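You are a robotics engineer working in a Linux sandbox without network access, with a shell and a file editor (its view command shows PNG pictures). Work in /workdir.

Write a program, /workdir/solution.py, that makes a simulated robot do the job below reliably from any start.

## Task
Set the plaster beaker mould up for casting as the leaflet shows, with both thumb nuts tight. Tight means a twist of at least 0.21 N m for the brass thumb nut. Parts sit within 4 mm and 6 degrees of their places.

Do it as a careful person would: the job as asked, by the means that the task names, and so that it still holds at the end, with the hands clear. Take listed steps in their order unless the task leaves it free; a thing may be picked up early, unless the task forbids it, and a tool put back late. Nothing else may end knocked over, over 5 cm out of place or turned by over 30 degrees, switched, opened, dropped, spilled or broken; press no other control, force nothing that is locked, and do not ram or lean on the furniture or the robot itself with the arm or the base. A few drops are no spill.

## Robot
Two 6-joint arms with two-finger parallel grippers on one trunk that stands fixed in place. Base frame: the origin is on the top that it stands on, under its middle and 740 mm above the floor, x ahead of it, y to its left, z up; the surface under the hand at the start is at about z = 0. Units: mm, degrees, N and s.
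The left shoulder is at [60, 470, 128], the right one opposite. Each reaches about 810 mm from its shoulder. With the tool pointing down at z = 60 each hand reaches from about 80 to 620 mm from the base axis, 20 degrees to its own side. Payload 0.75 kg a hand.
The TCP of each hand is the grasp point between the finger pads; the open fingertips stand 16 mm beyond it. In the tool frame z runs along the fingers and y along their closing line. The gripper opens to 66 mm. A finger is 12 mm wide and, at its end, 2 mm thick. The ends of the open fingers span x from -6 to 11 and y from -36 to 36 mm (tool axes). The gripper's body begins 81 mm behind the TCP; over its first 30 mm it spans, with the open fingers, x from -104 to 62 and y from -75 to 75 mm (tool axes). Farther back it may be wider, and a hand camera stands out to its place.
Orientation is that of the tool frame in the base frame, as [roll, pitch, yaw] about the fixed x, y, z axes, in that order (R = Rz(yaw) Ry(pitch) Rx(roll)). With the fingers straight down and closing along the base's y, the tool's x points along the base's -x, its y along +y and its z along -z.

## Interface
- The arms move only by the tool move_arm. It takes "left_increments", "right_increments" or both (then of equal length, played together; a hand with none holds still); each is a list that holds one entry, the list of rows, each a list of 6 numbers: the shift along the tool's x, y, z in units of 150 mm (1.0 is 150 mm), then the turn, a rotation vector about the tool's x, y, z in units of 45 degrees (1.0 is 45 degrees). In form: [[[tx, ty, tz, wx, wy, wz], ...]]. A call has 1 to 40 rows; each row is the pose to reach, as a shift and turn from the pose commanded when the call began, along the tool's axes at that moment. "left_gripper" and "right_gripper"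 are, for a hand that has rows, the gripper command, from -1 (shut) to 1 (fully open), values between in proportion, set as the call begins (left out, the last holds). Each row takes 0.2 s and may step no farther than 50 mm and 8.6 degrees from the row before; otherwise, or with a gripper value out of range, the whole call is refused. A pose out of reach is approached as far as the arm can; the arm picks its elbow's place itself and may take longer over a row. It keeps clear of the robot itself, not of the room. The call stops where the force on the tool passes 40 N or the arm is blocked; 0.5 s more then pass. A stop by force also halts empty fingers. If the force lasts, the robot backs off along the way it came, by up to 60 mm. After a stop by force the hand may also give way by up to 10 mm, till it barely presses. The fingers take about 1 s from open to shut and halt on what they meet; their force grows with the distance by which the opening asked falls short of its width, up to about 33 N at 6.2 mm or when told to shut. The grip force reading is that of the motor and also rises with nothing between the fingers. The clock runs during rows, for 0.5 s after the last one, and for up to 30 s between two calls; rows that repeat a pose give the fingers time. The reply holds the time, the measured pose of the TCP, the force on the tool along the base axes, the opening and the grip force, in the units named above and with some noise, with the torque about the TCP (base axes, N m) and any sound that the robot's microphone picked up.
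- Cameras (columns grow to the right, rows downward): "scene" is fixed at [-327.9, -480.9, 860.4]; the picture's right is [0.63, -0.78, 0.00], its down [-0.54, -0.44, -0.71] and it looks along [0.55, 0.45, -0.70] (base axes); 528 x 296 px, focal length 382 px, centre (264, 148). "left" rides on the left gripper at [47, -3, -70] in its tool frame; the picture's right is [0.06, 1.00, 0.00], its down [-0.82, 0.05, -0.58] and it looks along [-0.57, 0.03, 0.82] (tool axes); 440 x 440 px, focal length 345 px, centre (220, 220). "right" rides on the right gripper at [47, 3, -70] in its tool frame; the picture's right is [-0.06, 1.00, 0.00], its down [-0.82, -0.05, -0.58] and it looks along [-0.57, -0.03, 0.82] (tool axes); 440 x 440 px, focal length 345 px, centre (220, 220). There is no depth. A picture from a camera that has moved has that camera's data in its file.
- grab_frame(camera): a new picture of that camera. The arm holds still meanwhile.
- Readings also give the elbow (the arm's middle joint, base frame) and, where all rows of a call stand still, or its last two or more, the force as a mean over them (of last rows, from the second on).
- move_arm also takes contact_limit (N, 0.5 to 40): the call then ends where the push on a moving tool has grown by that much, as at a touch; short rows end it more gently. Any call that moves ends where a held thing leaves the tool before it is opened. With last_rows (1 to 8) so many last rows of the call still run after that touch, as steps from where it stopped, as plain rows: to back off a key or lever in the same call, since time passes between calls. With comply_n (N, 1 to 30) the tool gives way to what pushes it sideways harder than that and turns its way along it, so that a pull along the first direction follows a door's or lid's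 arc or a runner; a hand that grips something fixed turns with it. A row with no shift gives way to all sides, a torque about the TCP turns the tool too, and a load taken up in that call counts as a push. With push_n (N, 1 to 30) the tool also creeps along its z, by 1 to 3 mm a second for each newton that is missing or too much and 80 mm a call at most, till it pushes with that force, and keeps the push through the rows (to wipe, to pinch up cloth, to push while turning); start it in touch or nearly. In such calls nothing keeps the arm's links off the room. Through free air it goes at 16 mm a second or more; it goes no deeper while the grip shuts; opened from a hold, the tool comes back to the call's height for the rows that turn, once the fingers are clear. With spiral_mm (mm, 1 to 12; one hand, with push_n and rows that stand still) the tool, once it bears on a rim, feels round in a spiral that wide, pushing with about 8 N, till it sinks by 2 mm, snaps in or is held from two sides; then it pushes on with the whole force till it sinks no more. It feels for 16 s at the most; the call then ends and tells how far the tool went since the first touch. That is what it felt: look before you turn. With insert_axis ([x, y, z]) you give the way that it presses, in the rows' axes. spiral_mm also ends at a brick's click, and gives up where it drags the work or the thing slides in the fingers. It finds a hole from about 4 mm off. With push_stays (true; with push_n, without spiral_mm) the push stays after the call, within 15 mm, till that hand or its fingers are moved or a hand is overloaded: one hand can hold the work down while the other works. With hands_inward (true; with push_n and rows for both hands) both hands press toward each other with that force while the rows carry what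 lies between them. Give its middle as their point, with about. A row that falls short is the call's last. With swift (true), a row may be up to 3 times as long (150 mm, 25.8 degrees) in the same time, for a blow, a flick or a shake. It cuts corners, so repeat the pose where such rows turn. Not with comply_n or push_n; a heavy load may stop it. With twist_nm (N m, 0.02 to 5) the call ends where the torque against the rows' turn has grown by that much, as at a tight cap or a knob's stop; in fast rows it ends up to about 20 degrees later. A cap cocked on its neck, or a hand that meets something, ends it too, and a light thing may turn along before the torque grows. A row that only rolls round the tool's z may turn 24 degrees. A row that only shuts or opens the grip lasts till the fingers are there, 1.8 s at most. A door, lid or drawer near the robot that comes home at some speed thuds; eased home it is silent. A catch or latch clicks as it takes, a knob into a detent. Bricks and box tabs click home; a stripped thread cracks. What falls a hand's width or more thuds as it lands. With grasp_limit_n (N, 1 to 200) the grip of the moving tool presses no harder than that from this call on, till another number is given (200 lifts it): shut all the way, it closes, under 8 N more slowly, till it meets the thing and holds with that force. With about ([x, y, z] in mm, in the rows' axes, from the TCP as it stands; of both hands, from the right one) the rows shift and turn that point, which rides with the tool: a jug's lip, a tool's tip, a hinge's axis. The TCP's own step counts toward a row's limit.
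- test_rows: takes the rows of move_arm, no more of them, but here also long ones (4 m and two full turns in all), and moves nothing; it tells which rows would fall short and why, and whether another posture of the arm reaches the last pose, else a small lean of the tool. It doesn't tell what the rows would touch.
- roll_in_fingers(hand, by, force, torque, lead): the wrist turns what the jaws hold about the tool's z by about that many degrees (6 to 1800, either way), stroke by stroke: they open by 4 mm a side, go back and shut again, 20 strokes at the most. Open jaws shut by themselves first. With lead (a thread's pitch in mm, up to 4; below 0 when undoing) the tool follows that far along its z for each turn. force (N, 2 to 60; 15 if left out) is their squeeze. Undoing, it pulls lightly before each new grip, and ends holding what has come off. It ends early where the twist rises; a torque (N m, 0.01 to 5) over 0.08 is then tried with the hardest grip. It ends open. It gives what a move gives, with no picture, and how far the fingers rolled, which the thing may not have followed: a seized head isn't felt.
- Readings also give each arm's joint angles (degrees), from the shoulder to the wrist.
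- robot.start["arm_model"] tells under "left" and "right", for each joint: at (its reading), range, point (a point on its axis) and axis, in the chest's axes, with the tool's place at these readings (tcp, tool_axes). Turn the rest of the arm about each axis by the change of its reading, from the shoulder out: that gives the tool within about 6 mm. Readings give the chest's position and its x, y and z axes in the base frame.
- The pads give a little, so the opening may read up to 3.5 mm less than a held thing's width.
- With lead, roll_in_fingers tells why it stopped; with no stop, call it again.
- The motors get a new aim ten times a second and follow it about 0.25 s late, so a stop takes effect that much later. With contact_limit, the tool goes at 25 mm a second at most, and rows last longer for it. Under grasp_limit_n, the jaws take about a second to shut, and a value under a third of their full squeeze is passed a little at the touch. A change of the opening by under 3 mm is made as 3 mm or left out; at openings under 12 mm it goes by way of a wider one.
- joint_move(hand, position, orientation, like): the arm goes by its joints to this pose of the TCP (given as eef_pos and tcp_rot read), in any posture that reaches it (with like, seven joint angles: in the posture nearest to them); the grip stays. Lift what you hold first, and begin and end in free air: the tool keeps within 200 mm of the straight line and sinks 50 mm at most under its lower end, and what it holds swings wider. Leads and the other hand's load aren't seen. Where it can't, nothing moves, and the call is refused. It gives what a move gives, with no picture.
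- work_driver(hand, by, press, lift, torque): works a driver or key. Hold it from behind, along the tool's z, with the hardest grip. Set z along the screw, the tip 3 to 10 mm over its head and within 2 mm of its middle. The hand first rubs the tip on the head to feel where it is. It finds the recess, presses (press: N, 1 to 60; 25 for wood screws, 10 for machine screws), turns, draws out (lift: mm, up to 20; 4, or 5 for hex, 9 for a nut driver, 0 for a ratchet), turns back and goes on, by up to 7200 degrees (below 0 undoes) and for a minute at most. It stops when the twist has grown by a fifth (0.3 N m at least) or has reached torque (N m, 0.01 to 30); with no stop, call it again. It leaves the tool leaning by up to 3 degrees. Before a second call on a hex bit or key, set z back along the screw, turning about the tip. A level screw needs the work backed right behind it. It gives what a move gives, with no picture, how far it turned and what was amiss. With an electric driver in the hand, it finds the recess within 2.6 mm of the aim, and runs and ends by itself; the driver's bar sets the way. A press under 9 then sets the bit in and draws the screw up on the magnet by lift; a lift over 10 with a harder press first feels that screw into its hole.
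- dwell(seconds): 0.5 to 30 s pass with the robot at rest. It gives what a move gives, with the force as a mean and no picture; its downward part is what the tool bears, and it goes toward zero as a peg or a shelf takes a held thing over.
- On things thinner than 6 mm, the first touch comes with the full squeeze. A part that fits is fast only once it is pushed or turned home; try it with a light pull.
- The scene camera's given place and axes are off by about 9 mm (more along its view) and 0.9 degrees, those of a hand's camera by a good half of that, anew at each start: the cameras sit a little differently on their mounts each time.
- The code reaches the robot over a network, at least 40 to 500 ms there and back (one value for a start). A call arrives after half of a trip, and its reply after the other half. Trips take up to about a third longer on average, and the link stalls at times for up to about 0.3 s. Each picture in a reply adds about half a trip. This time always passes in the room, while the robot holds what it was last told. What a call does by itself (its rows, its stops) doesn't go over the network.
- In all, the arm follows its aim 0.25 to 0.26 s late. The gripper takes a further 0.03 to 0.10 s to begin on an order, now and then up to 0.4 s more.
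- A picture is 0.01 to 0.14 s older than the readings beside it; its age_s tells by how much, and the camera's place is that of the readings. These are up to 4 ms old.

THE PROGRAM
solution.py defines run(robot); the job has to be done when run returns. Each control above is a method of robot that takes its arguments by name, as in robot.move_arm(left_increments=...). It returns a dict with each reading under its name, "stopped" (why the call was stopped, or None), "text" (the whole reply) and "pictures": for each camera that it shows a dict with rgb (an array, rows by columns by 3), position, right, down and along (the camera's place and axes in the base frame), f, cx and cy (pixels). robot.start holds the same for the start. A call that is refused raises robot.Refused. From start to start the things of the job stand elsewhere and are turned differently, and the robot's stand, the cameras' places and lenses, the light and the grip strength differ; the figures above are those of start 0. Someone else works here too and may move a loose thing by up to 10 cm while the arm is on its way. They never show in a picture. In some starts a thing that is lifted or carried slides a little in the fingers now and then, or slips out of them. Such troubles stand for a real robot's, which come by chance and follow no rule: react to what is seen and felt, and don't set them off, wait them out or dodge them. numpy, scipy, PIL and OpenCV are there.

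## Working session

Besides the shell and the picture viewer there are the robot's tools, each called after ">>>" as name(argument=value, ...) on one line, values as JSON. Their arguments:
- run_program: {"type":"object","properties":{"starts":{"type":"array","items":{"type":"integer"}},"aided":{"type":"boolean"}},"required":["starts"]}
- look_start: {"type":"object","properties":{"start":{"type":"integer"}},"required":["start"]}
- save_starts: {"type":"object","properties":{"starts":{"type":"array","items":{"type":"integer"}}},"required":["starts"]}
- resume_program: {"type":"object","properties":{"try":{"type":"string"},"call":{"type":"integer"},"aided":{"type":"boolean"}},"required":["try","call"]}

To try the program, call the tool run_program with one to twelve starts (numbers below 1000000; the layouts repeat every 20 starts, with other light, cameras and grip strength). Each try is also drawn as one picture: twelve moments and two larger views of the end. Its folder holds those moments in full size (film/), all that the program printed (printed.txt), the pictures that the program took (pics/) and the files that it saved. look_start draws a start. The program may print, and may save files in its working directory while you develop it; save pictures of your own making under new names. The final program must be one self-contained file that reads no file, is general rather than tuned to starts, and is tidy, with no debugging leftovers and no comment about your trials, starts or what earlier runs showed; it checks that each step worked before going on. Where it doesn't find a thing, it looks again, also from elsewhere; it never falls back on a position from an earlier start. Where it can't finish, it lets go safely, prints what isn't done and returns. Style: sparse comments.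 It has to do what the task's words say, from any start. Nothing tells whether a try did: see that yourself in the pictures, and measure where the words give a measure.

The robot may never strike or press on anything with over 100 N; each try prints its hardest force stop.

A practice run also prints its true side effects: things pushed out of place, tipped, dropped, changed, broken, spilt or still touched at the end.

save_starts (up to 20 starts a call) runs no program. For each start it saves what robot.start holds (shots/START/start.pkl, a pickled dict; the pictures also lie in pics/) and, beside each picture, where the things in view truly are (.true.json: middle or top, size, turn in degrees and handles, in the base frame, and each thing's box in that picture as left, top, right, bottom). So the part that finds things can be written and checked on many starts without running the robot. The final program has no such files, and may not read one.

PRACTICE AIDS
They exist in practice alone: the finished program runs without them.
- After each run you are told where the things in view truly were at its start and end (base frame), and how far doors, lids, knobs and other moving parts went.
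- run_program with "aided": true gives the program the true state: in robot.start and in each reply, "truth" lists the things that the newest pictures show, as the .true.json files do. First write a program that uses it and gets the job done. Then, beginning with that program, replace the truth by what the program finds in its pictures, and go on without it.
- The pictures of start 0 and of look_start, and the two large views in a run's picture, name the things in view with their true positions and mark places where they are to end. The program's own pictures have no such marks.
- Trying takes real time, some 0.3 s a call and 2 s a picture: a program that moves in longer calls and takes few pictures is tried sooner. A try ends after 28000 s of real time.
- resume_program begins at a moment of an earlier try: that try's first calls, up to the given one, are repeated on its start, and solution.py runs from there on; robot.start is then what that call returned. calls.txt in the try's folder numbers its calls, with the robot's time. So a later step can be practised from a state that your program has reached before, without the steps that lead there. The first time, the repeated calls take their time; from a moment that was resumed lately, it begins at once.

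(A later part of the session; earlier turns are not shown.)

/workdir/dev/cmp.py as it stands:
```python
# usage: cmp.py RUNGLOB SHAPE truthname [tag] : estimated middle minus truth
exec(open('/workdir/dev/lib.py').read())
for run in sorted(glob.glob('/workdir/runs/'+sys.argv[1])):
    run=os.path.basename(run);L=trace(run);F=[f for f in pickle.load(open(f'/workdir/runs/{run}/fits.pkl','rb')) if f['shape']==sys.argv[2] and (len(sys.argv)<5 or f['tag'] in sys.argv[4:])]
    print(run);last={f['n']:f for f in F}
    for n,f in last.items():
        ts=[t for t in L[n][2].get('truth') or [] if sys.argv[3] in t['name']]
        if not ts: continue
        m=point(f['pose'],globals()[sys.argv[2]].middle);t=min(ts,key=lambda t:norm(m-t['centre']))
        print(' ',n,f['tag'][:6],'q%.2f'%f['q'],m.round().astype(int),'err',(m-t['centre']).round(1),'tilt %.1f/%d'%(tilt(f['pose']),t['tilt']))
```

>>> run_program(starts=[20,21,22,23,26,31,33,35,36,37,38,39], aided=true)

```text
start 20: the program ran to its end; ended at 1389 s after 805 calls; force stops 0; side effects: none; picture: runs/029_start20/film.png
truly, at the start (base frame, mm): mould clamp base middle [325.0, 25.0, 101.0], turned -90.0 degrees; plaster foot block middle [410.0, 315.0, 29.0], turned -90.0 degrees; plaster mould half middle [269.0, 316.0, 50.0], turned -22.0 degrees; plaster mould half middle [133.0, 261.0, 45.0], turned -57.0 degrees; mould hoop middle [389.0, -351.0, 20.0], turned 28.0 degrees; plaster pouring collar middle [382.0, 199.0, 28.0], turned -144.0 degrees; wooden clamp bar middle [167.0, -244.0, 18.0], turned -21.0 degrees; slip funnel middle [443.0, -2.0, 39.0], turned -104.0 degrees; brass thumb nut middle [272.0, -133.0, 21.0], turned -13.0 degrees; brass thumb nut middle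 [354.0, -227.0, 21.0], turned -152.0 degrees; mould board middle [325.0, 25.0, 6.0], turned -90.0 degrees; wooden funnel ring middle [415.0, -150.0, 24.0], turned -90.0 degrees; mould leaflet middle [591.0, 320.0, 133.0], turned -90.0 degrees
truly, at the end (base frame, mm): mould clamp base middle [324.0, 25.0, 101.0], turned -90.0 degrees; plaster foot block middle [324.0, 24.0, 50.0], turned -90.0 degrees; plaster mould half middle [303.0, 24.0, 91.0], turned 90.0 degrees; plaster mould half middle [346.0, 25.0, 91.0], turned -90.0 degrees; mould hoop middle [325.0, 24.0, 123.0], turned 90.0 degrees; plaster pouring collar middle [325.0, 25.0, 137.0], turned -172.0 degrees; wooden clamp bar middle [323.0, 24.0, 159.0], turned 90.0 degrees; slip funnel middle [322.0, 23.0, 172.0], turned -110.0 degrees; brass thumb nut middle [324.0, 113.0, 174.0], turned -1.0 degrees; brass thumb nut middle [324.0, -63.0, 174.0], turned -146.0 degrees; orange t-shirt middle [309.0, 571.0, 35.0], its own corners (two of the hem, then the upper outer ends) [[229.0, 576.0, 2.0], [306.0, 595.0, 2.0], [326.0, 471.0, 1.0], [249.0, 643.0, 3.0]], the middle of its top edge [402.0, 519.0, 2.0], 18% lying open; mould leaflet middle [591.0, 320.0, 133.0], turned -90.0 degrees
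foot@77 p1 l1 s1|rear@106 p1 l1 s1|fron@137 p1 l1 s1|hoop@235 p1 l1 s5|<238 ! the collar isn't where it was><254 found [372 278  27] 0>coll@291 p2 l1 s3|bar@342 p1 l2 s1|<521 stroke right 0 8 155.2 [29 39]>firs@525 p1 l1 s2|<768 stroke left 0 28 153.5 [16 26 31 41]>seco@772 p1 l1 s2|funn@805 p1 l1 s1|The mould is set up.

start 21: the program ran to its end; ended at 1424 s after 846 calls; force stops 0; side effects: none; picture: runs/029_start21/film.png
truly, at the start (base frame, mm): mould clamp base middle [281.0, 10.0, 101.0], turned -169.0 degrees; plaster foot block middle [401.0, 339.0, 29.0], turned 103.0 degrees; plaster mould half middle [302.0, 315.0, 50.0], turned -90.0 degrees; plaster mould half middle [119.0, 285.0, 38.0], turned -87.0 degrees; mould hoop middle [336.0, -332.0, 21.0], turned -102.0 degrees; plaster pouring collar middle [425.0, 200.0, 28.0], turned -90.0 degrees; wooden clamp bar middle [214.0, -297.0, 18.0], turned 73.0 degrees; slip funnel middle [467.0, -66.0, 39.0], turned 74.0 degrees; brass thumb nut middle [319.0, -236.0, 21.0], turned -103.0 degrees; mould board middle [325.0, 25.0, 6.0], turned -90.0 degrees; wooden funnel ring middle [415.0, -150.0, 24.0], turned -90.0 degrees; mould leaflet middle [590.0, 295.0, 133.0], turned -90.0 degrees
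truly, at the end (base frame, mm): mould clamp base middle [281.0, 9.0, 101.0], turned -169.0 degrees; plaster foot block middle [281.0, 8.0, 50.0], turned 11.0 degrees; plaster mould half middle [277.0, 30.0, 91.0], turned 12.0 degrees; mould hoop middle [282.0, 8.0, 112.0], turned 12.0 degrees; plaster pouring collar middle [282.0, 8.0, 137.0], turned -121.0 degrees; wooden clamp bar middle [281.0, 8.0, 159.0], turned -169.0 degrees; slip funnel middle [280.0, 6.0, 172.0], turned 82.0 degrees; brass thumb nut middle [368.0, 26.0, 174.0], turned 40.0 degrees; brass thumb nut middle [195.0, -9.0, 174.0], turned -81.0 degrees; orange t-shirt middle [309.0, 571.0, 35.0], its own corners (two of the hem, then the upper outer ends) [[229.0, 576.0, 2.0], [306.0, 595.0, 2.0], [326.0, 471.0, 1.0], [249.0, 643.0, 3.0]], the middle of its top edge [402.0, 519.0, 2.0], 18% lying open; mould leaflet middle [590.0, 295.0, 133.0], turned -90.0 degrees; wooden funnel ring middle [415.0, -150.0, 24.0], turned -90.0 degrees
<75 found [429 195  29] 0>foot@104 p1 l1 s1|rear@129 p1 l1 s1|fron@161 p1 l1 s1|hoop@306 p1 l1 s11|coll@335 p1 l1 s1|bar@376 p1 l1 s2|<598 stroke right 0 28 154.2 [11 21 31 41]>firs@602 p1 l1 s2|<809 stroke left 18 8 155.2 [37]>seco@813 p1 l1 s2|funn@846 p1 l1 s1|The mould is set up.

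start 22: the program ran to its end; ended at 1400 s after 810 calls; force stops 0; side effects: none; picture: runs/029_start22/film.png
truly, at the start (base frame, mm): mould clamp base middle [312.0, 119.0, 101.0], turned 90.0 degrees; plaster foot block middle [460.0, 365.0, 29.0], turned -90.0 degrees; plaster mould half middle [365.0, 331.0, 50.0], turned 107.0 degrees; plaster mould half middle [273.0, 333.0, 50.0], turned 101.0 degrees; mould hoop middle [485.0, -268.0, 21.0], turned 154.0 degrees; plaster pouring collar middle [445.0, 201.0, 28.0], turned 176.0 degrees; wooden clamp bar middle [173.0, -194.0, 14.0], turned 127.0 degrees; slip funnel middle [511.0, -21.0, 39.0], turned -100.0 degrees; brass thumb nut middle [352.0, -68.0, 21.0], turned 7.0 degrees; brass thumb nut middle [330.0, -236.0, 21.0], turned -174.0 degrees; mould board middle [375.0, 75.0, 6.0], turned -90.0 degrees; wooden funnel ring middle [465.0, -100.0, 24.0], turned -90.0 degrees; mould leaflet middle [640.0, 345.0, 133.0], turned -90.0 degrees
truly, at the end (base frame, mm): mould clamp base middle [311.0, 120.0, 101.0], turned 90.0 degrees; plaster foot block middle [312.0, 119.0, 50.0], turned -90.0 degrees; plaster mould half middle [334.0, 119.0, 91.0], turned -89.0 degrees; plaster mould half middle [290.0, 119.0, 91.0], turned 91.0 degrees; mould hoop middle [312.0, 119.0, 122.0], turned 91.0 degrees; plaster pouring collar middle [312.0, 119.0, 137.0], turned 152.0 degrees; wooden clamp bar middle [310.0, 119.0, 159.0], turned 90.0 degrees; slip funnel middle [311.0, 119.0, 172.0], turned -114.0 degrees; brass thumb nut middle [311.0, 32.0, 174.0], turned 30.0 degrees; brass thumb nut middle [311.0, 208.0, 174.0], turned -166.0 degrees; orange t-shirt middle [359.0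, 621.0, 35.0], its own corners (two of the hem, then the upper outer ends) [[279.0, 626.0, 2.0], [356.0, 645.0, 2.0], [376.0, 521.0, 1.0], [299.0, 693.0, 3.0]], the middle of its top edge [452.0, 569.0, 2.0], 18% lying open; mould leaflet middle [640.0, 345.0, 133.0], turned -90.0 degrees
foot@78 p1 l1 s1|rear@107 p1 l1 s1|fron@140 p1 l1 s1|hoop@226 p1 l1 s5|<229 ! the collar isn't where it was><244 found [467 296  28] 0>coll@277 p2 l1 s1|bar@312 p1 l1 s1|<548 stroke left 0 12 154.1 [30 34]>firs@552 p2 l1 s2|<776 stroke left 6 28 154.1 [14 26 27 41]>seco@780 p1 l1 s2|funn@810 p1 l1 s1|The mould is set up.

start 23: the program ran to its end; ended at 1628 s after 891 calls; force stops 0; side effects: none; picture: runs/029_start23/film.png
truly, at the start (base frame, mm): mould clamp base middle [345.0, -37.0, 101.0], turned -170.0 degrees; plaster foot block middle [456.0, 325.0, 29.0], turned -94.0 degrees; plaster mould half middle [362.0, 330.0, 50.0], turned -93.0 degrees; plaster mould half middle [206.0, 327.0, 48.0], turned 171.0 degrees; mould hoop middle [494.0, -333.0, 21.0], turned -114.0 degrees; plaster pouring collar middle [462.0, 159.0, 28.0], turned 95.0 degrees; wooden clamp bar middle [280.0, -305.0, 18.0], turned 93.0 degrees; slip funnel middle [465.0, -200.0, 43.0], turned -90.0 degrees; brass thumb nut middle [377.0, -219.0, 21.0], turned -103.0 degrees; brass thumb nut middle [381.0, -347.0, 21.0], turned 115.0 degrees; orange t-shirt middle [359.0, 521.0, 35.0], its own corners (two of the hem, then the upper outer ends) [[279.0, 526.0, 2.0], [356.0, 545.0, 2.0], [376.0, 421.0, 1.0], [299.0, 593.0, 3.0]], the middle of its top edge [452.0, 469.0, 2.0], 18% lying open; wooden funnel ring middle [465.0, -200.0, 24.0], turned -90.0 degrees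; mould board middle [375.0, -25.0, 6.0], turned -90.0 degrees
truly, at the end (base frame, mm): mould clamp base middle [348.0, -36.0, 101.0], turned -170.0 degrees; plaster foot block middle [349.0, -36.0, 50.0], turned 10.0 degrees; plaster mould half middle [353.0, -58.0, 91.0], turned -170.0 degrees; plaster mould half middle [346.0, -15.0, 91.0], turned 10.0 degrees; mould hoop middle [349.0, -36.0, 112.0], turned 10.0 degrees; plaster pouring collar middle [350.0, -37.0, 137.0], turned 161.0 degrees; wooden clamp bar middle [347.0, -37.0, 159.0], turned 10.0 degrees; slip funnel middle [346.0, -38.0, 172.0], turned -62.0 degrees; brass thumb nut middle [435.0, -21.0, 174.0], turned -83.0 degrees; brass thumb nut middle [261.0, -51.0, 174.0], turned 144.0 degrees; orange t-shirt middle [359.0, 521.0, 35.0], its own corners (two of the hem, then the upper outer ends) [[279.0, 526.0, 2.0], [356.0, 545.0, 2.0], [376.0, 421.0, 1.0], [299.0, 593.0, 3.0]], the middle of its top edge [452.0, 469.0, 2.0], 18% lying open
foot@73 p1 l1 s1|rear@125 p2 l1 s2|fron@157 p1 l1 s1|hoop@306 p1 l1 s11|coll@338 p1 l1 s1|bar@379 p1 l1 s1|<598 stroke right 0 28 154.0 [15 22 31 37]>firs@602 p1 l1 s2|<854 stroke right 24 28 154.9 [12 23 27 35]>seco@858 p1 l1 s2|funn@890 p1 l1 s1|The mould is set up.

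start 26: the program ran to its end; ended at 1452 s after 789 calls; force stops 0; side effects: none; picture: runs/029_start26/film.png
truly, at the start (base frame, mm): mould clamp base middle [325.0, 25.0, 101.0], turned -90.0 degrees; plaster foot block middle [410.0, 315.0, 29.0], turned -90.0 degrees; plaster mould half middle [302.0, 315.0, 50.0], turned -90.0 degrees; plaster mould half middle [203.0, 253.0, 50.0], turned 67.0 degrees; mould hoop middle [453.0, -312.0, 21.0], turned -16.0 degrees; plaster pouring collar middle [333.0, 196.0, 28.0], turned -88.0 degrees; wooden clamp bar middle [157.0, -230.0, 17.0], turned 139.0 degrees; slip funnel middle [438.0, -67.0, 39.0], turned -84.0 degrees; brass thumb nut middle [352.0, -174.0, 21.0], turned -152.0 degrees; brass thumb nut middle [346.0, -250.0, 21.0], turned -3.0 degrees; wooden funnel ring middle [415.0, -150.0, 24.0], turned -90.0 degrees; mould board middle [325.0, 25.0, 6.0], turned -90.0 degrees; mould leaflet middle [594.0, 293.0, 133.0], turned -89.0 degrees
truly, at the end (base frame, mm): mould clamp base middle [325.0, 25.0, 101.0], turned -90.0 degrees; plaster foot block middle [325.0, 24.0, 50.0], turned -90.0 degrees; plaster mould half middle [346.0, 25.0, 91.0], turned -89.0 degrees; plaster mould half middle [301.0, 24.0, 91.0], turned 91.0 degrees; mould hoop middle [324.0, 25.0, 122.0], turned 91.0 degrees; plaster pouring collar middle [323.0, 25.0, 137.0], turned -107.0 degrees; wooden clamp bar middle [325.0, 24.0, 159.0], turned 90.0 degrees; slip funnel middle [324.0, 24.0, 172.0], turned -129.0 degrees; brass thumb nut middle [325.0, -63.0, 174.0], turned -152.0 degrees; brass thumb nut middle [325.0, 113.0, 174.0], turned -129.0 degrees; mould leaflet middle [594.0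, 293.0, 133.0], turned -89.0 degrees; wooden funnel ring middle [415.0, -150.0, 24.0], turned -90.0 degrees
foot@77 p1 l1 s1|rear@107 p1 l1 s1|fron@139 p1 l1 s1|<219 ! no hand can press the hoop>hoop@260 p1 l1 s11|coll@288 p1 l1 s1|bar@331 p1 l1 s1|<522 stroke right 0 180.0 154.5 [20 25 30 42]>firs@526 p1 l1 s2|<752 stroke left 0 64 154.0 [14 20 34]>seco@756 p1 l1 s2|funn@789 p1 l1 s1|The mould is set up.

start 31: the program ran to its end; ended at 1650 s after 921 calls; force stops 0; side effects: none; picture: runs/029_start31/film.png
truly, at the start (base frame, mm): mould clamp base middle [312.0, 17.0, 101.0], turned -21.0 degrees; plaster foot block middle [451.0, 344.0, 29.0], turned -5.0 degrees; plaster mould half middle [352.0, 315.0, 50.0], turned -90.0 degrees; plaster mould half middle [191.0, 274.0, 45.0], turned -71.0 degrees; mould hoop middle [490.0, -338.0, 19.0], turned 165.0 degrees; plaster pouring collar middle [394.0, 209.0, 28.0], turned -100.0 degrees; wooden clamp bar middle [186.0, -194.0, 15.0], turned 175.0 degrees; slip funnel middle [506.0, -20.0, 39.0], turned 82.0 degrees; brass thumb nut middle [377.0, -179.0, 21.0], turned 114.0 degrees; brass thumb nut middle [352.0, -275.0, 21.0], turned 90.0 degrees; mould board middle [375.0, 25.0, 6.0], turned -90.0 degrees; wooden funnel ring middle [465.0, -150.0, 24.0], turned -90.0 degrees; mould leaflet middle [640.0, 295.0, 133.0], turned -90.0 degrees
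truly, at the end (base frame, mm): mould clamp base middle [312.0, 17.0, 101.0], turned -21.0 degrees; plaster foot block middle [313.0, 18.0, 50.0], turned -21.0 degrees; plaster mould half middle [322.0, 38.0, 91.0], turned -20.0 degrees; plaster mould half middle [306.0, -3.0, 91.0], turned 160.0 degrees; mould hoop middle [314.0, 18.0, 112.0], turned -20.0 degrees; plaster pouring collar middle [313.0, 19.0, 137.0], turned -122.0 degrees; wooden clamp bar middle [311.0, 17.0, 159.0], turned -20.0 degrees; slip funnel middle [311.0, 18.0, 172.0], turned 107.0 degrees; brass thumb nut middle [230.0, 48.0, 174.0], turned -127.0 degrees; brass thumb nut middle [394.0, -14.0, 174.0], turned -137.0 degrees; orange t-shirt middle [359.0, 571.0, 35.0], its own corners (two of the hem, then the upper outer ends) [[279.0, 576.0, 2.0], [356.0, 595.0, 2.0], [376.0, 471.0, 1.0], [299.0, 643.0, 3.0]], the middle of its top edge [452.0, 519.0, 2.0], 18% lying open
foot@75 p1 l1 s1|rear@105 p1 l1 s1|fron@136 p1 l1 s1|hoop@297 p1 l1 s11|coll@328 p1 l1 s1|bar@387 p2 l1 s1|<649 stroke right 18 80 154.2 [14 26 36]>firs@653 p1 l1 s2|<883 stroke left 0 176 153.7 [18 26 36]>seco@887 p1 l1 s2|funn@921 p1 l1 s1|The mould is set up.

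start 33: the program ran to its end; ended at 1556 s after 823 calls; force stops 0; side effects: none; picture: runs/029_start33/film.png
truly, at the start (base frame, mm): mould clamp base middle [296.0, 4.0, 101.0], turned -1.0 degrees; plaster foot block middle [400.0, 312.0, 29.0], turned -90.0 degrees; plaster mould half middle [305.0, 356.0, 50.0], turned 81.0 degrees; plaster mould half middle [163.0, 268.0, 50.0], turned 168.0 degrees; mould hoop middle [455.0, -333.0, 18.0], turned -165.0 degrees; plaster pouring collar middle [315.0, 177.0, 28.0], turned -145.0 degrees; wooden clamp bar middle [137.0, -213.0, 15.0], turned 118.0 degrees; slip funnel middle [407.0, -153.0, 43.0], turned -90.0 degrees; brass thumb nut middle [276.0, -101.0, 21.0], turned -107.0 degrees; brass thumb nut middle [328.0, -292.0, 21.0], turned -91.0 degrees; wooden funnel ring middle [407.0, -153.0, 24.0], turned -90.0 degrees; mould board middle [316.0, 22.0, 6.0], turned -90.0 degrees; mould leaflet middle [599.0, 320.0, 133.0], turned -90.0 degrees
truly, at the end (base frame, mm): mould clamp base middle [297.0, 4.0, 101.0], turned -1.0 degrees; plaster foot block middle [298.0, 3.0, 50.0], turned 179.0 degrees; plaster mould half middle [299.0, -20.0, 91.0], turned 178.0 degrees; plaster mould half middle [299.0, 24.0, 91.0], turned -1.0 degrees; mould hoop middle [299.0, 2.0, 115.0], turned -1.0 degrees; plaster pouring collar middle [300.0, 1.0, 137.0], turned -166.0 degrees; wooden clamp bar middle [297.0, 3.0, 159.0], turned -1.0 degrees; slip funnel middle [298.0, 4.0, 172.0], turned -58.0 degrees; brass thumb nut middle [210.0, 6.0, 174.0], turned -103.0 degrees; brass thumb nut middle [385.0, 2.0, 174.0], turned 131.0 degrees; orange t-shirt middle [309.0, 571.0, 35.0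], its own corners (two of the hem, then the upper outer ends) [[229.0, 576.0, 2.0], [306.0, 595.0, 2.0], [326.0, 471.0, 1.0], [249.0, 643.0, 3.0]], the middle of its top edge [402.0, 519.0, 2.0], 18% lying open; mould leaflet middle [599.0, 320.0, 133.0], turned -90.0 degrees; wooden funnel ring middle [407.0, -153.0, 24.0], turned -90.0 degrees
foot@92 p1 l2 s1|rear@122 p1 l1 s1|fron@147 p1 l1 s1|hoop@288 p1 l1 s11|coll@333 p1 l2 s1|bar@370 p1 l1 s1|<577 stroke right 24 45 156.1 [46]>firs@581 p1 l1 s2|<786 stroke left 0 172 154.3 [26 37]>seco@790 p1 l1 s2|funn@822 p1 l1 s1|The mould is set up.

start 35: the program ran to its end; ended at 1630 s after 928 calls; force stops 0; side effects: none; picture: runs/029_start35/film.png
truly, at the start (base frame, mm): mould clamp base middle [368.0, 146.0, 101.0], turned 156.0 degrees; plaster foot block middle [460.0, 365.0, 29.0], turned -90.0 degrees; plaster mould half middle [352.0, 365.0, 50.0], turned -90.0 degrees; plaster mould half middle [242.0, 430.0, 50.0], turned -71.0 degrees; mould hoop middle [446.0, -308.0, 19.0], turned -26.0 degrees; plaster pouring collar middle [495.0, -24.0, 28.0], turned 176.0 degrees; wooden clamp bar middle [200.0, -196.0, 16.0], turned 48.0 degrees; slip funnel middle [465.0, -100.0, 43.0], turned -90.0 degrees; brass thumb nut middle [403.0, -118.0, 21.0], turned 82.0 degrees; brass thumb nut middle [319.0, -223.0, 21.0], turned 11.0 degrees; mould board middle [375.0, 75.0, 6.0], turned -90.0 degrees; wooden funnel ring middle [465.0, -100.0, 24.0], turned -90.0 degrees; mould leaflet middle [640.0, 345.0, 133.0], turned -90.0 degrees
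truly, at the end (base frame, mm): mould clamp base middle [369.0, 146.0, 101.0], turned 156.0 degrees; plaster foot block middle [370.0, 145.0, 50.0], turned 156.0 degrees; plaster mould half middle [380.0, 164.0, 91.0], turned -24.0 degrees; plaster mould half middle [361.0, 125.0, 91.0], turned 156.0 degrees; mould hoop middle [370.0, 145.0, 117.0], turned -24.0 degrees; plaster pouring collar middle [372.0, 145.0, 137.0], turned -176.0 degrees; wooden clamp bar middle [369.0, 147.0, 159.0], turned 156.0 degrees; slip funnel middle [368.0, 148.0, 172.0], turned -72.0 degrees; brass thumb nut middle [289.0, 182.0, 174.0], turned 94.0 degrees; brass thumb nut middle [449.0, 110.0, 174.0], turned 94.0 degrees; orange t-shirt middle [359.0, 621.0, 35.0], its own corners (two of the hem, then the upper outer ends) [[279.0, 626.0, 2.0], [356.0, 645.0, 2.0], [376.0, 521.0, 1.0], [299.0, 693.0, 3.0]], the middle of its top edge [452.0, 569.0, 2.0], 18% lying open; mould leaflet middle [640.0, 345.0, 133.0], turned -90.0 degrees
foot@75 p1 l1 s1|rear@107 p1 l1 s1|fron@138 p1 l1 s1|<146 ! the grip missed the hoop><164 found [ 400 -380    9] 0>hoop@272 p3 l1 s5|coll@301 p1 l1 s1|bar@365 p2 l1 s1|<596 stroke left 0 164 153.9 [13 22 22 35]>firs@600 p2 l1 s2|<869 stroke left 12 88 153.8 [17 21 39]>seco@873 p2 l1 s2|funn@928 p2 l1 s1|The mould is set up.

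start 36: the program did not end by itself; ended at 150 s after 68 calls; force stops 0; side effects: none; picture: runs/029_start36/film.png
truly, at the start (base frame, mm): mould clamp base middle [277.0, 47.0, 101.0], turned 11.0 degrees; plaster foot block middle [410.0, 315.0, 29.0], turned -90.0 degrees; plaster mould half middle [302.0, 315.0, 50.0], turned -90.0 degrees; plaster mould half middle [123.0, 318.0, 43.0], turned 71.0 degrees; mould hoop middle [421.0, -357.0, 19.0], turned -75.0 degrees; plaster pouring collar middle [352.0, 198.0, 28.0], turned -29.0 degrees; wooden clamp bar middle [203.0, -297.0, 18.0], turned 5.0 degrees; slip funnel middle [452.0, -33.0, 39.0], turned 113.0 degrees; brass thumb nut middle [304.0, -132.0, 21.0], turned -109.0 degrees; brass thumb nut middle [311.0, -211.0, 21.0], turned 131.0 degrees; mould board middle [325.0, 25.0, 6.0], turned -90.0 degrees; wooden funnel ring middle [415.0, -150.0, 24.0], turned -90.0 degrees; mould leaflet middle [597.0, 290.0, 133.0], turned -91.0 degrees
truly, at the end (base frame, mm): mould clamp base middle [277.0, 47.0, 101.0], turned 11.0 degrees; plaster foot block middle [410.0, 315.0, 29.0], turned -90.0 degrees; plaster mould half middle [302.0, 315.0, 50.0], turned -90.0 degrees; plaster mould half middle [123.0, 318.0, 43.0], turned 71.0 degrees; mould hoop middle [421.0, -357.0, 19.0], turned -75.0 degrees; plaster pouring collar middle [352.0, 198.0, 28.0], turned -29.0 degrees; wooden clamp bar middle [203.0, -297.0, 18.0], turned 5.0 degrees; slip funnel middle [452.0, -33.0, 39.0], turned 113.0 degrees; brass thumb nut middle [304.0, -132.0, 21.0], turned -109.0 degrees; brass thumb nut middle [311.0, -211.0, 21.0], turned 131.0 degrees; orange t-shirt middle [309.0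, 571.0, 35.0], its own corners (two of the hem, then the upper outer ends) [[229.0, 576.0, 2.0], [306.0, 595.0, 2.0], [326.0, 471.0, 1.0], [249.0, 643.0, 3.0]], the middle of its top edge [402.0, 519.0, 2.0], 18% lying open; mould leaflet middle [597.0, 290.0, 133.0], turned -91.0 degrees; mould board middle [325.0, 25.0, 6.0], turned -90.0 degrees; wooden funnel ring middle [415.0, -150.0, 24.0], turned -90.0 degrees

start 37: the program ran to its end; ended at 1901 s after 1019 calls; force stops 0; side effects: none; picture: runs/029_start37/film.png
truly, at the start (base frame, mm): mould clamp base middle [334.0, 41.0, 101.0], turned -93.0 degrees; plaster foot block middle [410.0, 315.0, 29.0], turned -90.0 degrees; plaster mould half middle [268.0, 354.0, 50.0], turned 107.0 degrees; plaster mould half middle [168.0, 251.0, 50.0], turned -90.0 degrees; mould hoop middle [350.0, -360.0, 19.0], turned 156.0 degrees; plaster pouring collar middle [367.0, 205.0, 28.0], turned 90.0 degrees; wooden clamp bar middle [113.0, -185.0, 14.0], turned -32.0 degrees; slip funnel middle [282.0, -129.0, 39.0], turned 113.0 degrees; brass thumb nut middle [464.0, 49.0, 21.0], turned 85.0 degrees; brass thumb nut middle [428.0, -225.0, 21.0], turned 116.0 degrees; wooden funnel ring middle [415.0, -150.0, 24.0], turned -90.0 degrees; mould board middle [325.0, 25.0, 6.0], turned -90.0 degrees; mould leaflet middle [595.0, 310.0, 133.0], turned -91.0 degrees
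truly, at the end (base frame, mm): mould clamp base middle [334.0, 41.0, 101.0], turned -93.0 degrees; plaster foot block middle [335.0, 40.0, 50.0], turned -93.0 degrees; plaster mould half middle [313.0, 40.0, 91.0], turned 87.0 degrees; plaster mould half middle [357.0, 38.0, 91.0], turned -93.0 degrees; mould hoop middle [335.0, 39.0, 112.0], turned -93.0 degrees; plaster pouring collar middle [335.0, 40.0, 137.0], turned 85.0 degrees; wooden clamp bar middle [333.0, 40.0, 159.0], turned -93.0 degrees; slip funnel middle [333.0, 41.0, 172.0], turned 83.0 degrees; brass thumb nut middle [329.0, -47.0, 174.0], turned 101.0 degrees; brass thumb nut middle [339.0, 129.0, 174.0], turned 179.0 degrees; orange t-shirt middle [309.0, 571.0, 35.0], its own corners (two of the hem, then the upper outer ends) [[229.0, 576.0, 2.0], [306.0, 595.0, 2.0], [326.0, 471.0, 1.0], [249.0, 643.0, 3.0]], the middle of its top edge [402.0, 519.0, 2.0], 18% lying open; mould leaflet middle [595.0, 310.0, 133.0], turned -91.0 degrees; wooden funnel ring middle [415.0, -150.0, 24.0], turned -90.0 degrees
foot@77 p1 l1 s1|rear@108 p1 l1 s1|<116 ! slip><134 found [263 353  50] 0>fron@166 p2 l1 s1|hoop@294 p1 l1 s9|coll@324 p1 l1 s1|<333 ! slip><354 found [ 107 -192   14] 5>bar@390 p2 l1 s1|<609 stroke right 0 28 154.5 [17 23 32 41]>firs@613 p1 l2 s2|<646 ! slip><666 found [230 -32  27] 90><707 found [ 332 -200   24] 44><717 ! slip><737 found [ 337 -208   21] 0><981 stroke left 0 24 153.8 [13 23 34]>seco@985 p6 l1 s2|funn@1019 p1 l1 s1|The mould is set up.

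start 38: the program ran to its end; ended at 1842 s after 796 calls; force stops 0; side effects: none; picture: runs/029_start38/film.png
truly, at the start (base frame, mm): mould clamp base middle [315.0, 35.0, 101.0], turned -89.0 degrees; plaster foot block middle [394.0, 327.0, 29.0], turned -89.0 degrees; plaster mould half middle [286.0, 325.0, 50.0], turned -89.0 degrees; plaster mould half middle [158.0, 259.0, 50.0], turned 128.0 degrees; mould hoop middle [454.0, -327.0, 18.0], turned -77.0 degrees; plaster pouring collar middle [412.0, 212.0, 28.0], turned -89.0 degrees; wooden clamp bar middle [165.0, -248.0, 18.0], turned 58.0 degrees; slip funnel middle [440.0, 19.0, 39.0], turned -81.0 degrees; brass thumb nut middle [423.0, 105.0, 21.0], turned 102.0 degrees; brass thumb nut middle [315.0, -216.0, 21.0], turned -87.0 degrees; wooden funnel ring middle [409.0, -138.0, 24.0], turned -89.0 degrees; mould board middle [315.0, 35.0, 6.0], turned -89.0 degrees; mould leaflet middle [590.0, 295.0, 133.0], turned -90.0 degrees
truly, at the end (base frame, mm): mould clamp base middle [315.0, 36.0, 101.0], turned -89.0 degrees; plaster foot block middle [315.0, 35.0, 50.0], turned -89.0 degrees; plaster mould half middle [292.0, 35.0, 91.0], turned 91.0 degrees; plaster mould half middle [336.0, 36.0, 91.0], turned -89.0 degrees; mould hoop middle [315.0, 35.0, 125.0], turned -89.0 degrees; plaster pouring collar middle [314.0, 36.0, 137.0], turned -121.0 degrees; wooden clamp bar middle [315.0, 36.0, 159.0], turned -89.0 degrees; slip funnel middle [315.0, 35.0, 172.0], turned -94.0 degrees; brass thumb nut middle [314.0, 124.0, 174.0], turned 78.0 degrees; brass thumb nut middle [317.0, -52.0, 174.0], turned -77.0 degrees; orange t-shirt middle [309.0, 571.0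, 35.0], its own corners (two of the hem, then the upper outer ends) [[229.0, 576.0, 2.0], [306.0, 595.0, 2.0], [326.0, 471.0, 1.0], [249.0, 643.0, 3.0]], the middle of its top edge [402.0, 519.0, 2.0], 18% lying open; mould leaflet middle [590.0, 295.0, 133.0], turned -90.0 degrees
<78 found [413 215  28] 0>foot@108 p1 l1 s1|rear@138 p1 l1 s1|fron@170 p1 l1 s1|hoop@265 p2 l2 s5|coll@296 p1 l1 s1|<306 ! slip><326 found [ 168 -246   19] 0>bar@361 p2 l1 s1|<540 stroke right 0 12 155.6 [28 34]>firs@544 p1 l1 s2|<762 stroke left 0 24 153.9 [16 25 36]>seco@766 p1 l1 s2|funn@796 p1 l1 s1|The mould is set up.

start 39: the program ran to its end; ended at 1520 s after 876 calls; force stops 0; side effects: none; picture: runs/029_start39/film.png
truly, at the start (base frame, mm): mould clamp base middle [307.0, 17.0, 101.0], turned -25.0 degrees; plaster foot block middle [410.0, 315.0, 29.0], turned -90.0 degrees; plaster mould half middle [306.0, 387.0, 50.0], turned -75.0 degrees; plaster mould half middle [174.0, 243.0, 50.0], turned 26.0 degrees; mould hoop middle [452.0, -344.0, 19.0], turned 139.0 degrees; plaster pouring collar middle [425.0, 200.0, 28.0], turned -90.0 degrees; wooden clamp bar middle [210.0, -220.0, 18.0], turned -90.0 degrees; slip funnel middle [415.0, -150.0, 43.0], turned -90.0 degrees; brass thumb nut middle [272.0, -140.0, 21.0], turned 162.0 degrees; brass thumb nut middle [323.0, -266.0, 21.0], turned -39.0 degrees; mould board middle [325.0, 25.0, 6.0], turned -90.0 degrees; wooden funnel ring middle [415.0, -150.0, 24.0], turned -90.0 degrees; mould leaflet middle [596.0, 309.0, 133.0], turned -91.0 degrees
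truly, at the end (base frame, mm): mould clamp base middle [307.0, 16.0, 101.0], turned -25.0 degrees; plaster foot block middle [307.0, 15.0, 50.0], turned 155.0 degrees; plaster mould half middle [297.0, -4.0, 91.0], turned 155.0 degrees; plaster mould half middle [316.0, 36.0, 91.0], turned -25.0 degrees; mould hoop middle [306.0, 16.0, 112.0], turned -25.0 degrees; plaster pouring collar middle [307.0, 16.0, 137.0], turned -136.0 degrees; wooden clamp bar middle [307.0, 15.0, 159.0], turned -26.0 degrees; slip funnel middle [306.0, 15.0, 172.0], turned -74.0 degrees; brass thumb nut middle [386.0, -22.0, 174.0], turned 46.0 degrees; brass thumb nut middle [228.0, 54.0, 174.0], turned -104.0 degrees; orange t-shirt middle [309.0, 571.0, 35.0], its own corners (two of the hem, then the upper outer ends) [[229.0, 576.0, 2.0], [306.0, 595.0, 2.0], [326.0, 471.0, 1.0], [249.0, 643.0, 3.0]], the middle of its top edge [402.0, 519.0, 2.0], 18% lying open; mould leaflet middle [596.0, 309.0, 133.0], turned -91.0 degrees
foot@75 p1 l1 s1|rear@105 p1 l1 s1|fron@136 p1 l1 s1|hoop@276 p1 l1 s11|coll@306 p1 l1 s1|bar@341 p1 l1 s1|<623 stroke right 18 32 153.8 [56]>firs@627 p1 l1 s2|<839 stroke left 0 180.0 154.3 [11 23 30 38]>seco@843 p1 l1 s2|funn@876 p1 l1 s1|The mould is set up.
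```

```bash
cd /workdir
cat runs/029_start36/printed.txt | tail -3; ls runs/029_start36; tail -2 runs/029_start36/calls.txt | cut -c1-150; for s in 20 22 26 33 35 38; do python3 dev/cmp.py 029_start$s HOOP hoop inspect | tail -3; echo; done
```

```text
calls.txt
film
film.png
pics
printed.txt
solution.py
67 149.8 s move_arm
68 149.9 s grab_frame
  234 inspec q0.92 [329  25 111] err [  3.   -0.1 -12.2] tilt 0.6/8
  256 inspec q0.87 [330  19 111] err [  3.6  -5.7 -11.5] tilt 7.2/8
  259 inspec q0.74 [324  24 111] err [ -1.9  -1.4 -12.3] tilt 0.6/8

  204 inspec q0.97 [316 118 127] err [ 3.5 -0.5 -0.2] tilt 7.9/8
  207 inspec q0.86 [315 117 127] err [ 3.5 -0.9  0.1] tilt 8.3/8
  225 inspec q0.89 [314 118 111] err [  0.8  -0.  -11.5] tilt 0.5/7

  236 inspec q0.82 [323  20 114] err [ -1.   -3.6 -11.8] tilt 6.6/10
  239 inspec q0.76 [330  24 116] err [  5.7   0.5 -10.1] tilt 2.9/10
  259 inspec q0.82 [327  24 112] err [  4.7   0.1 -10.1] tilt 1.8/3

  268 inspec q0.97 [294   2 116] err [-4.  -0.  -0.4] tilt 3.2/4
  271 inspec q0.91 [294   2 116] err [-4.4  0.  -0.5] tilt 4.4/4
  287 inspec q0.97 [295   2 111] err [-3.1 -0.8 -4.1] tilt 0.1/3

  252 inspec q0.97 [368 143 122] err [-1.  -2.4 -0.3] tilt 6.7/7
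  254 inspec q0.92 [368 142 122] err [-0.8 -2.6 -0.3] tilt 7.4/7
  271 inspec q0.87 [369 141 111] err [-0.3 -3.9 -6.1] tilt 2.2/5

  238 inspec q0.95 [316  38 132] err [ 1.9  1.6 -0.4] tilt 6.3/7
  241 inspec q0.95 [316  38 132] err [ 2.   2.2 -0.4] tilt 7.4/7
  264 inspec q0.89 [317  37 110] err [  2.    2.3 -14.8] tilt 2.4/9
```

```bash
cd /workdir; wc -l src/*.py; ls runs | tail -20
```

```text
   87 src/a_geometry.py
  182 src/b_shapes.py
  224 src/c_vision.py
  104 src/d_arm.py
  162 src/e_hand.py
  196 src/f_bench.py
  296 src/g_plan.py
  229 src/h_eyes.py
  359 src/i_job.py
 1839 total
027_start6
027_start7
027_start8
027_start9
028_start15
028_start16
028_start17
028_start18
029_start20
029_start21
029_start22
029_start23
029_start26
029_start31
029_start33
029_start35
029_start36
029_start37
029_start38
029_start39
```

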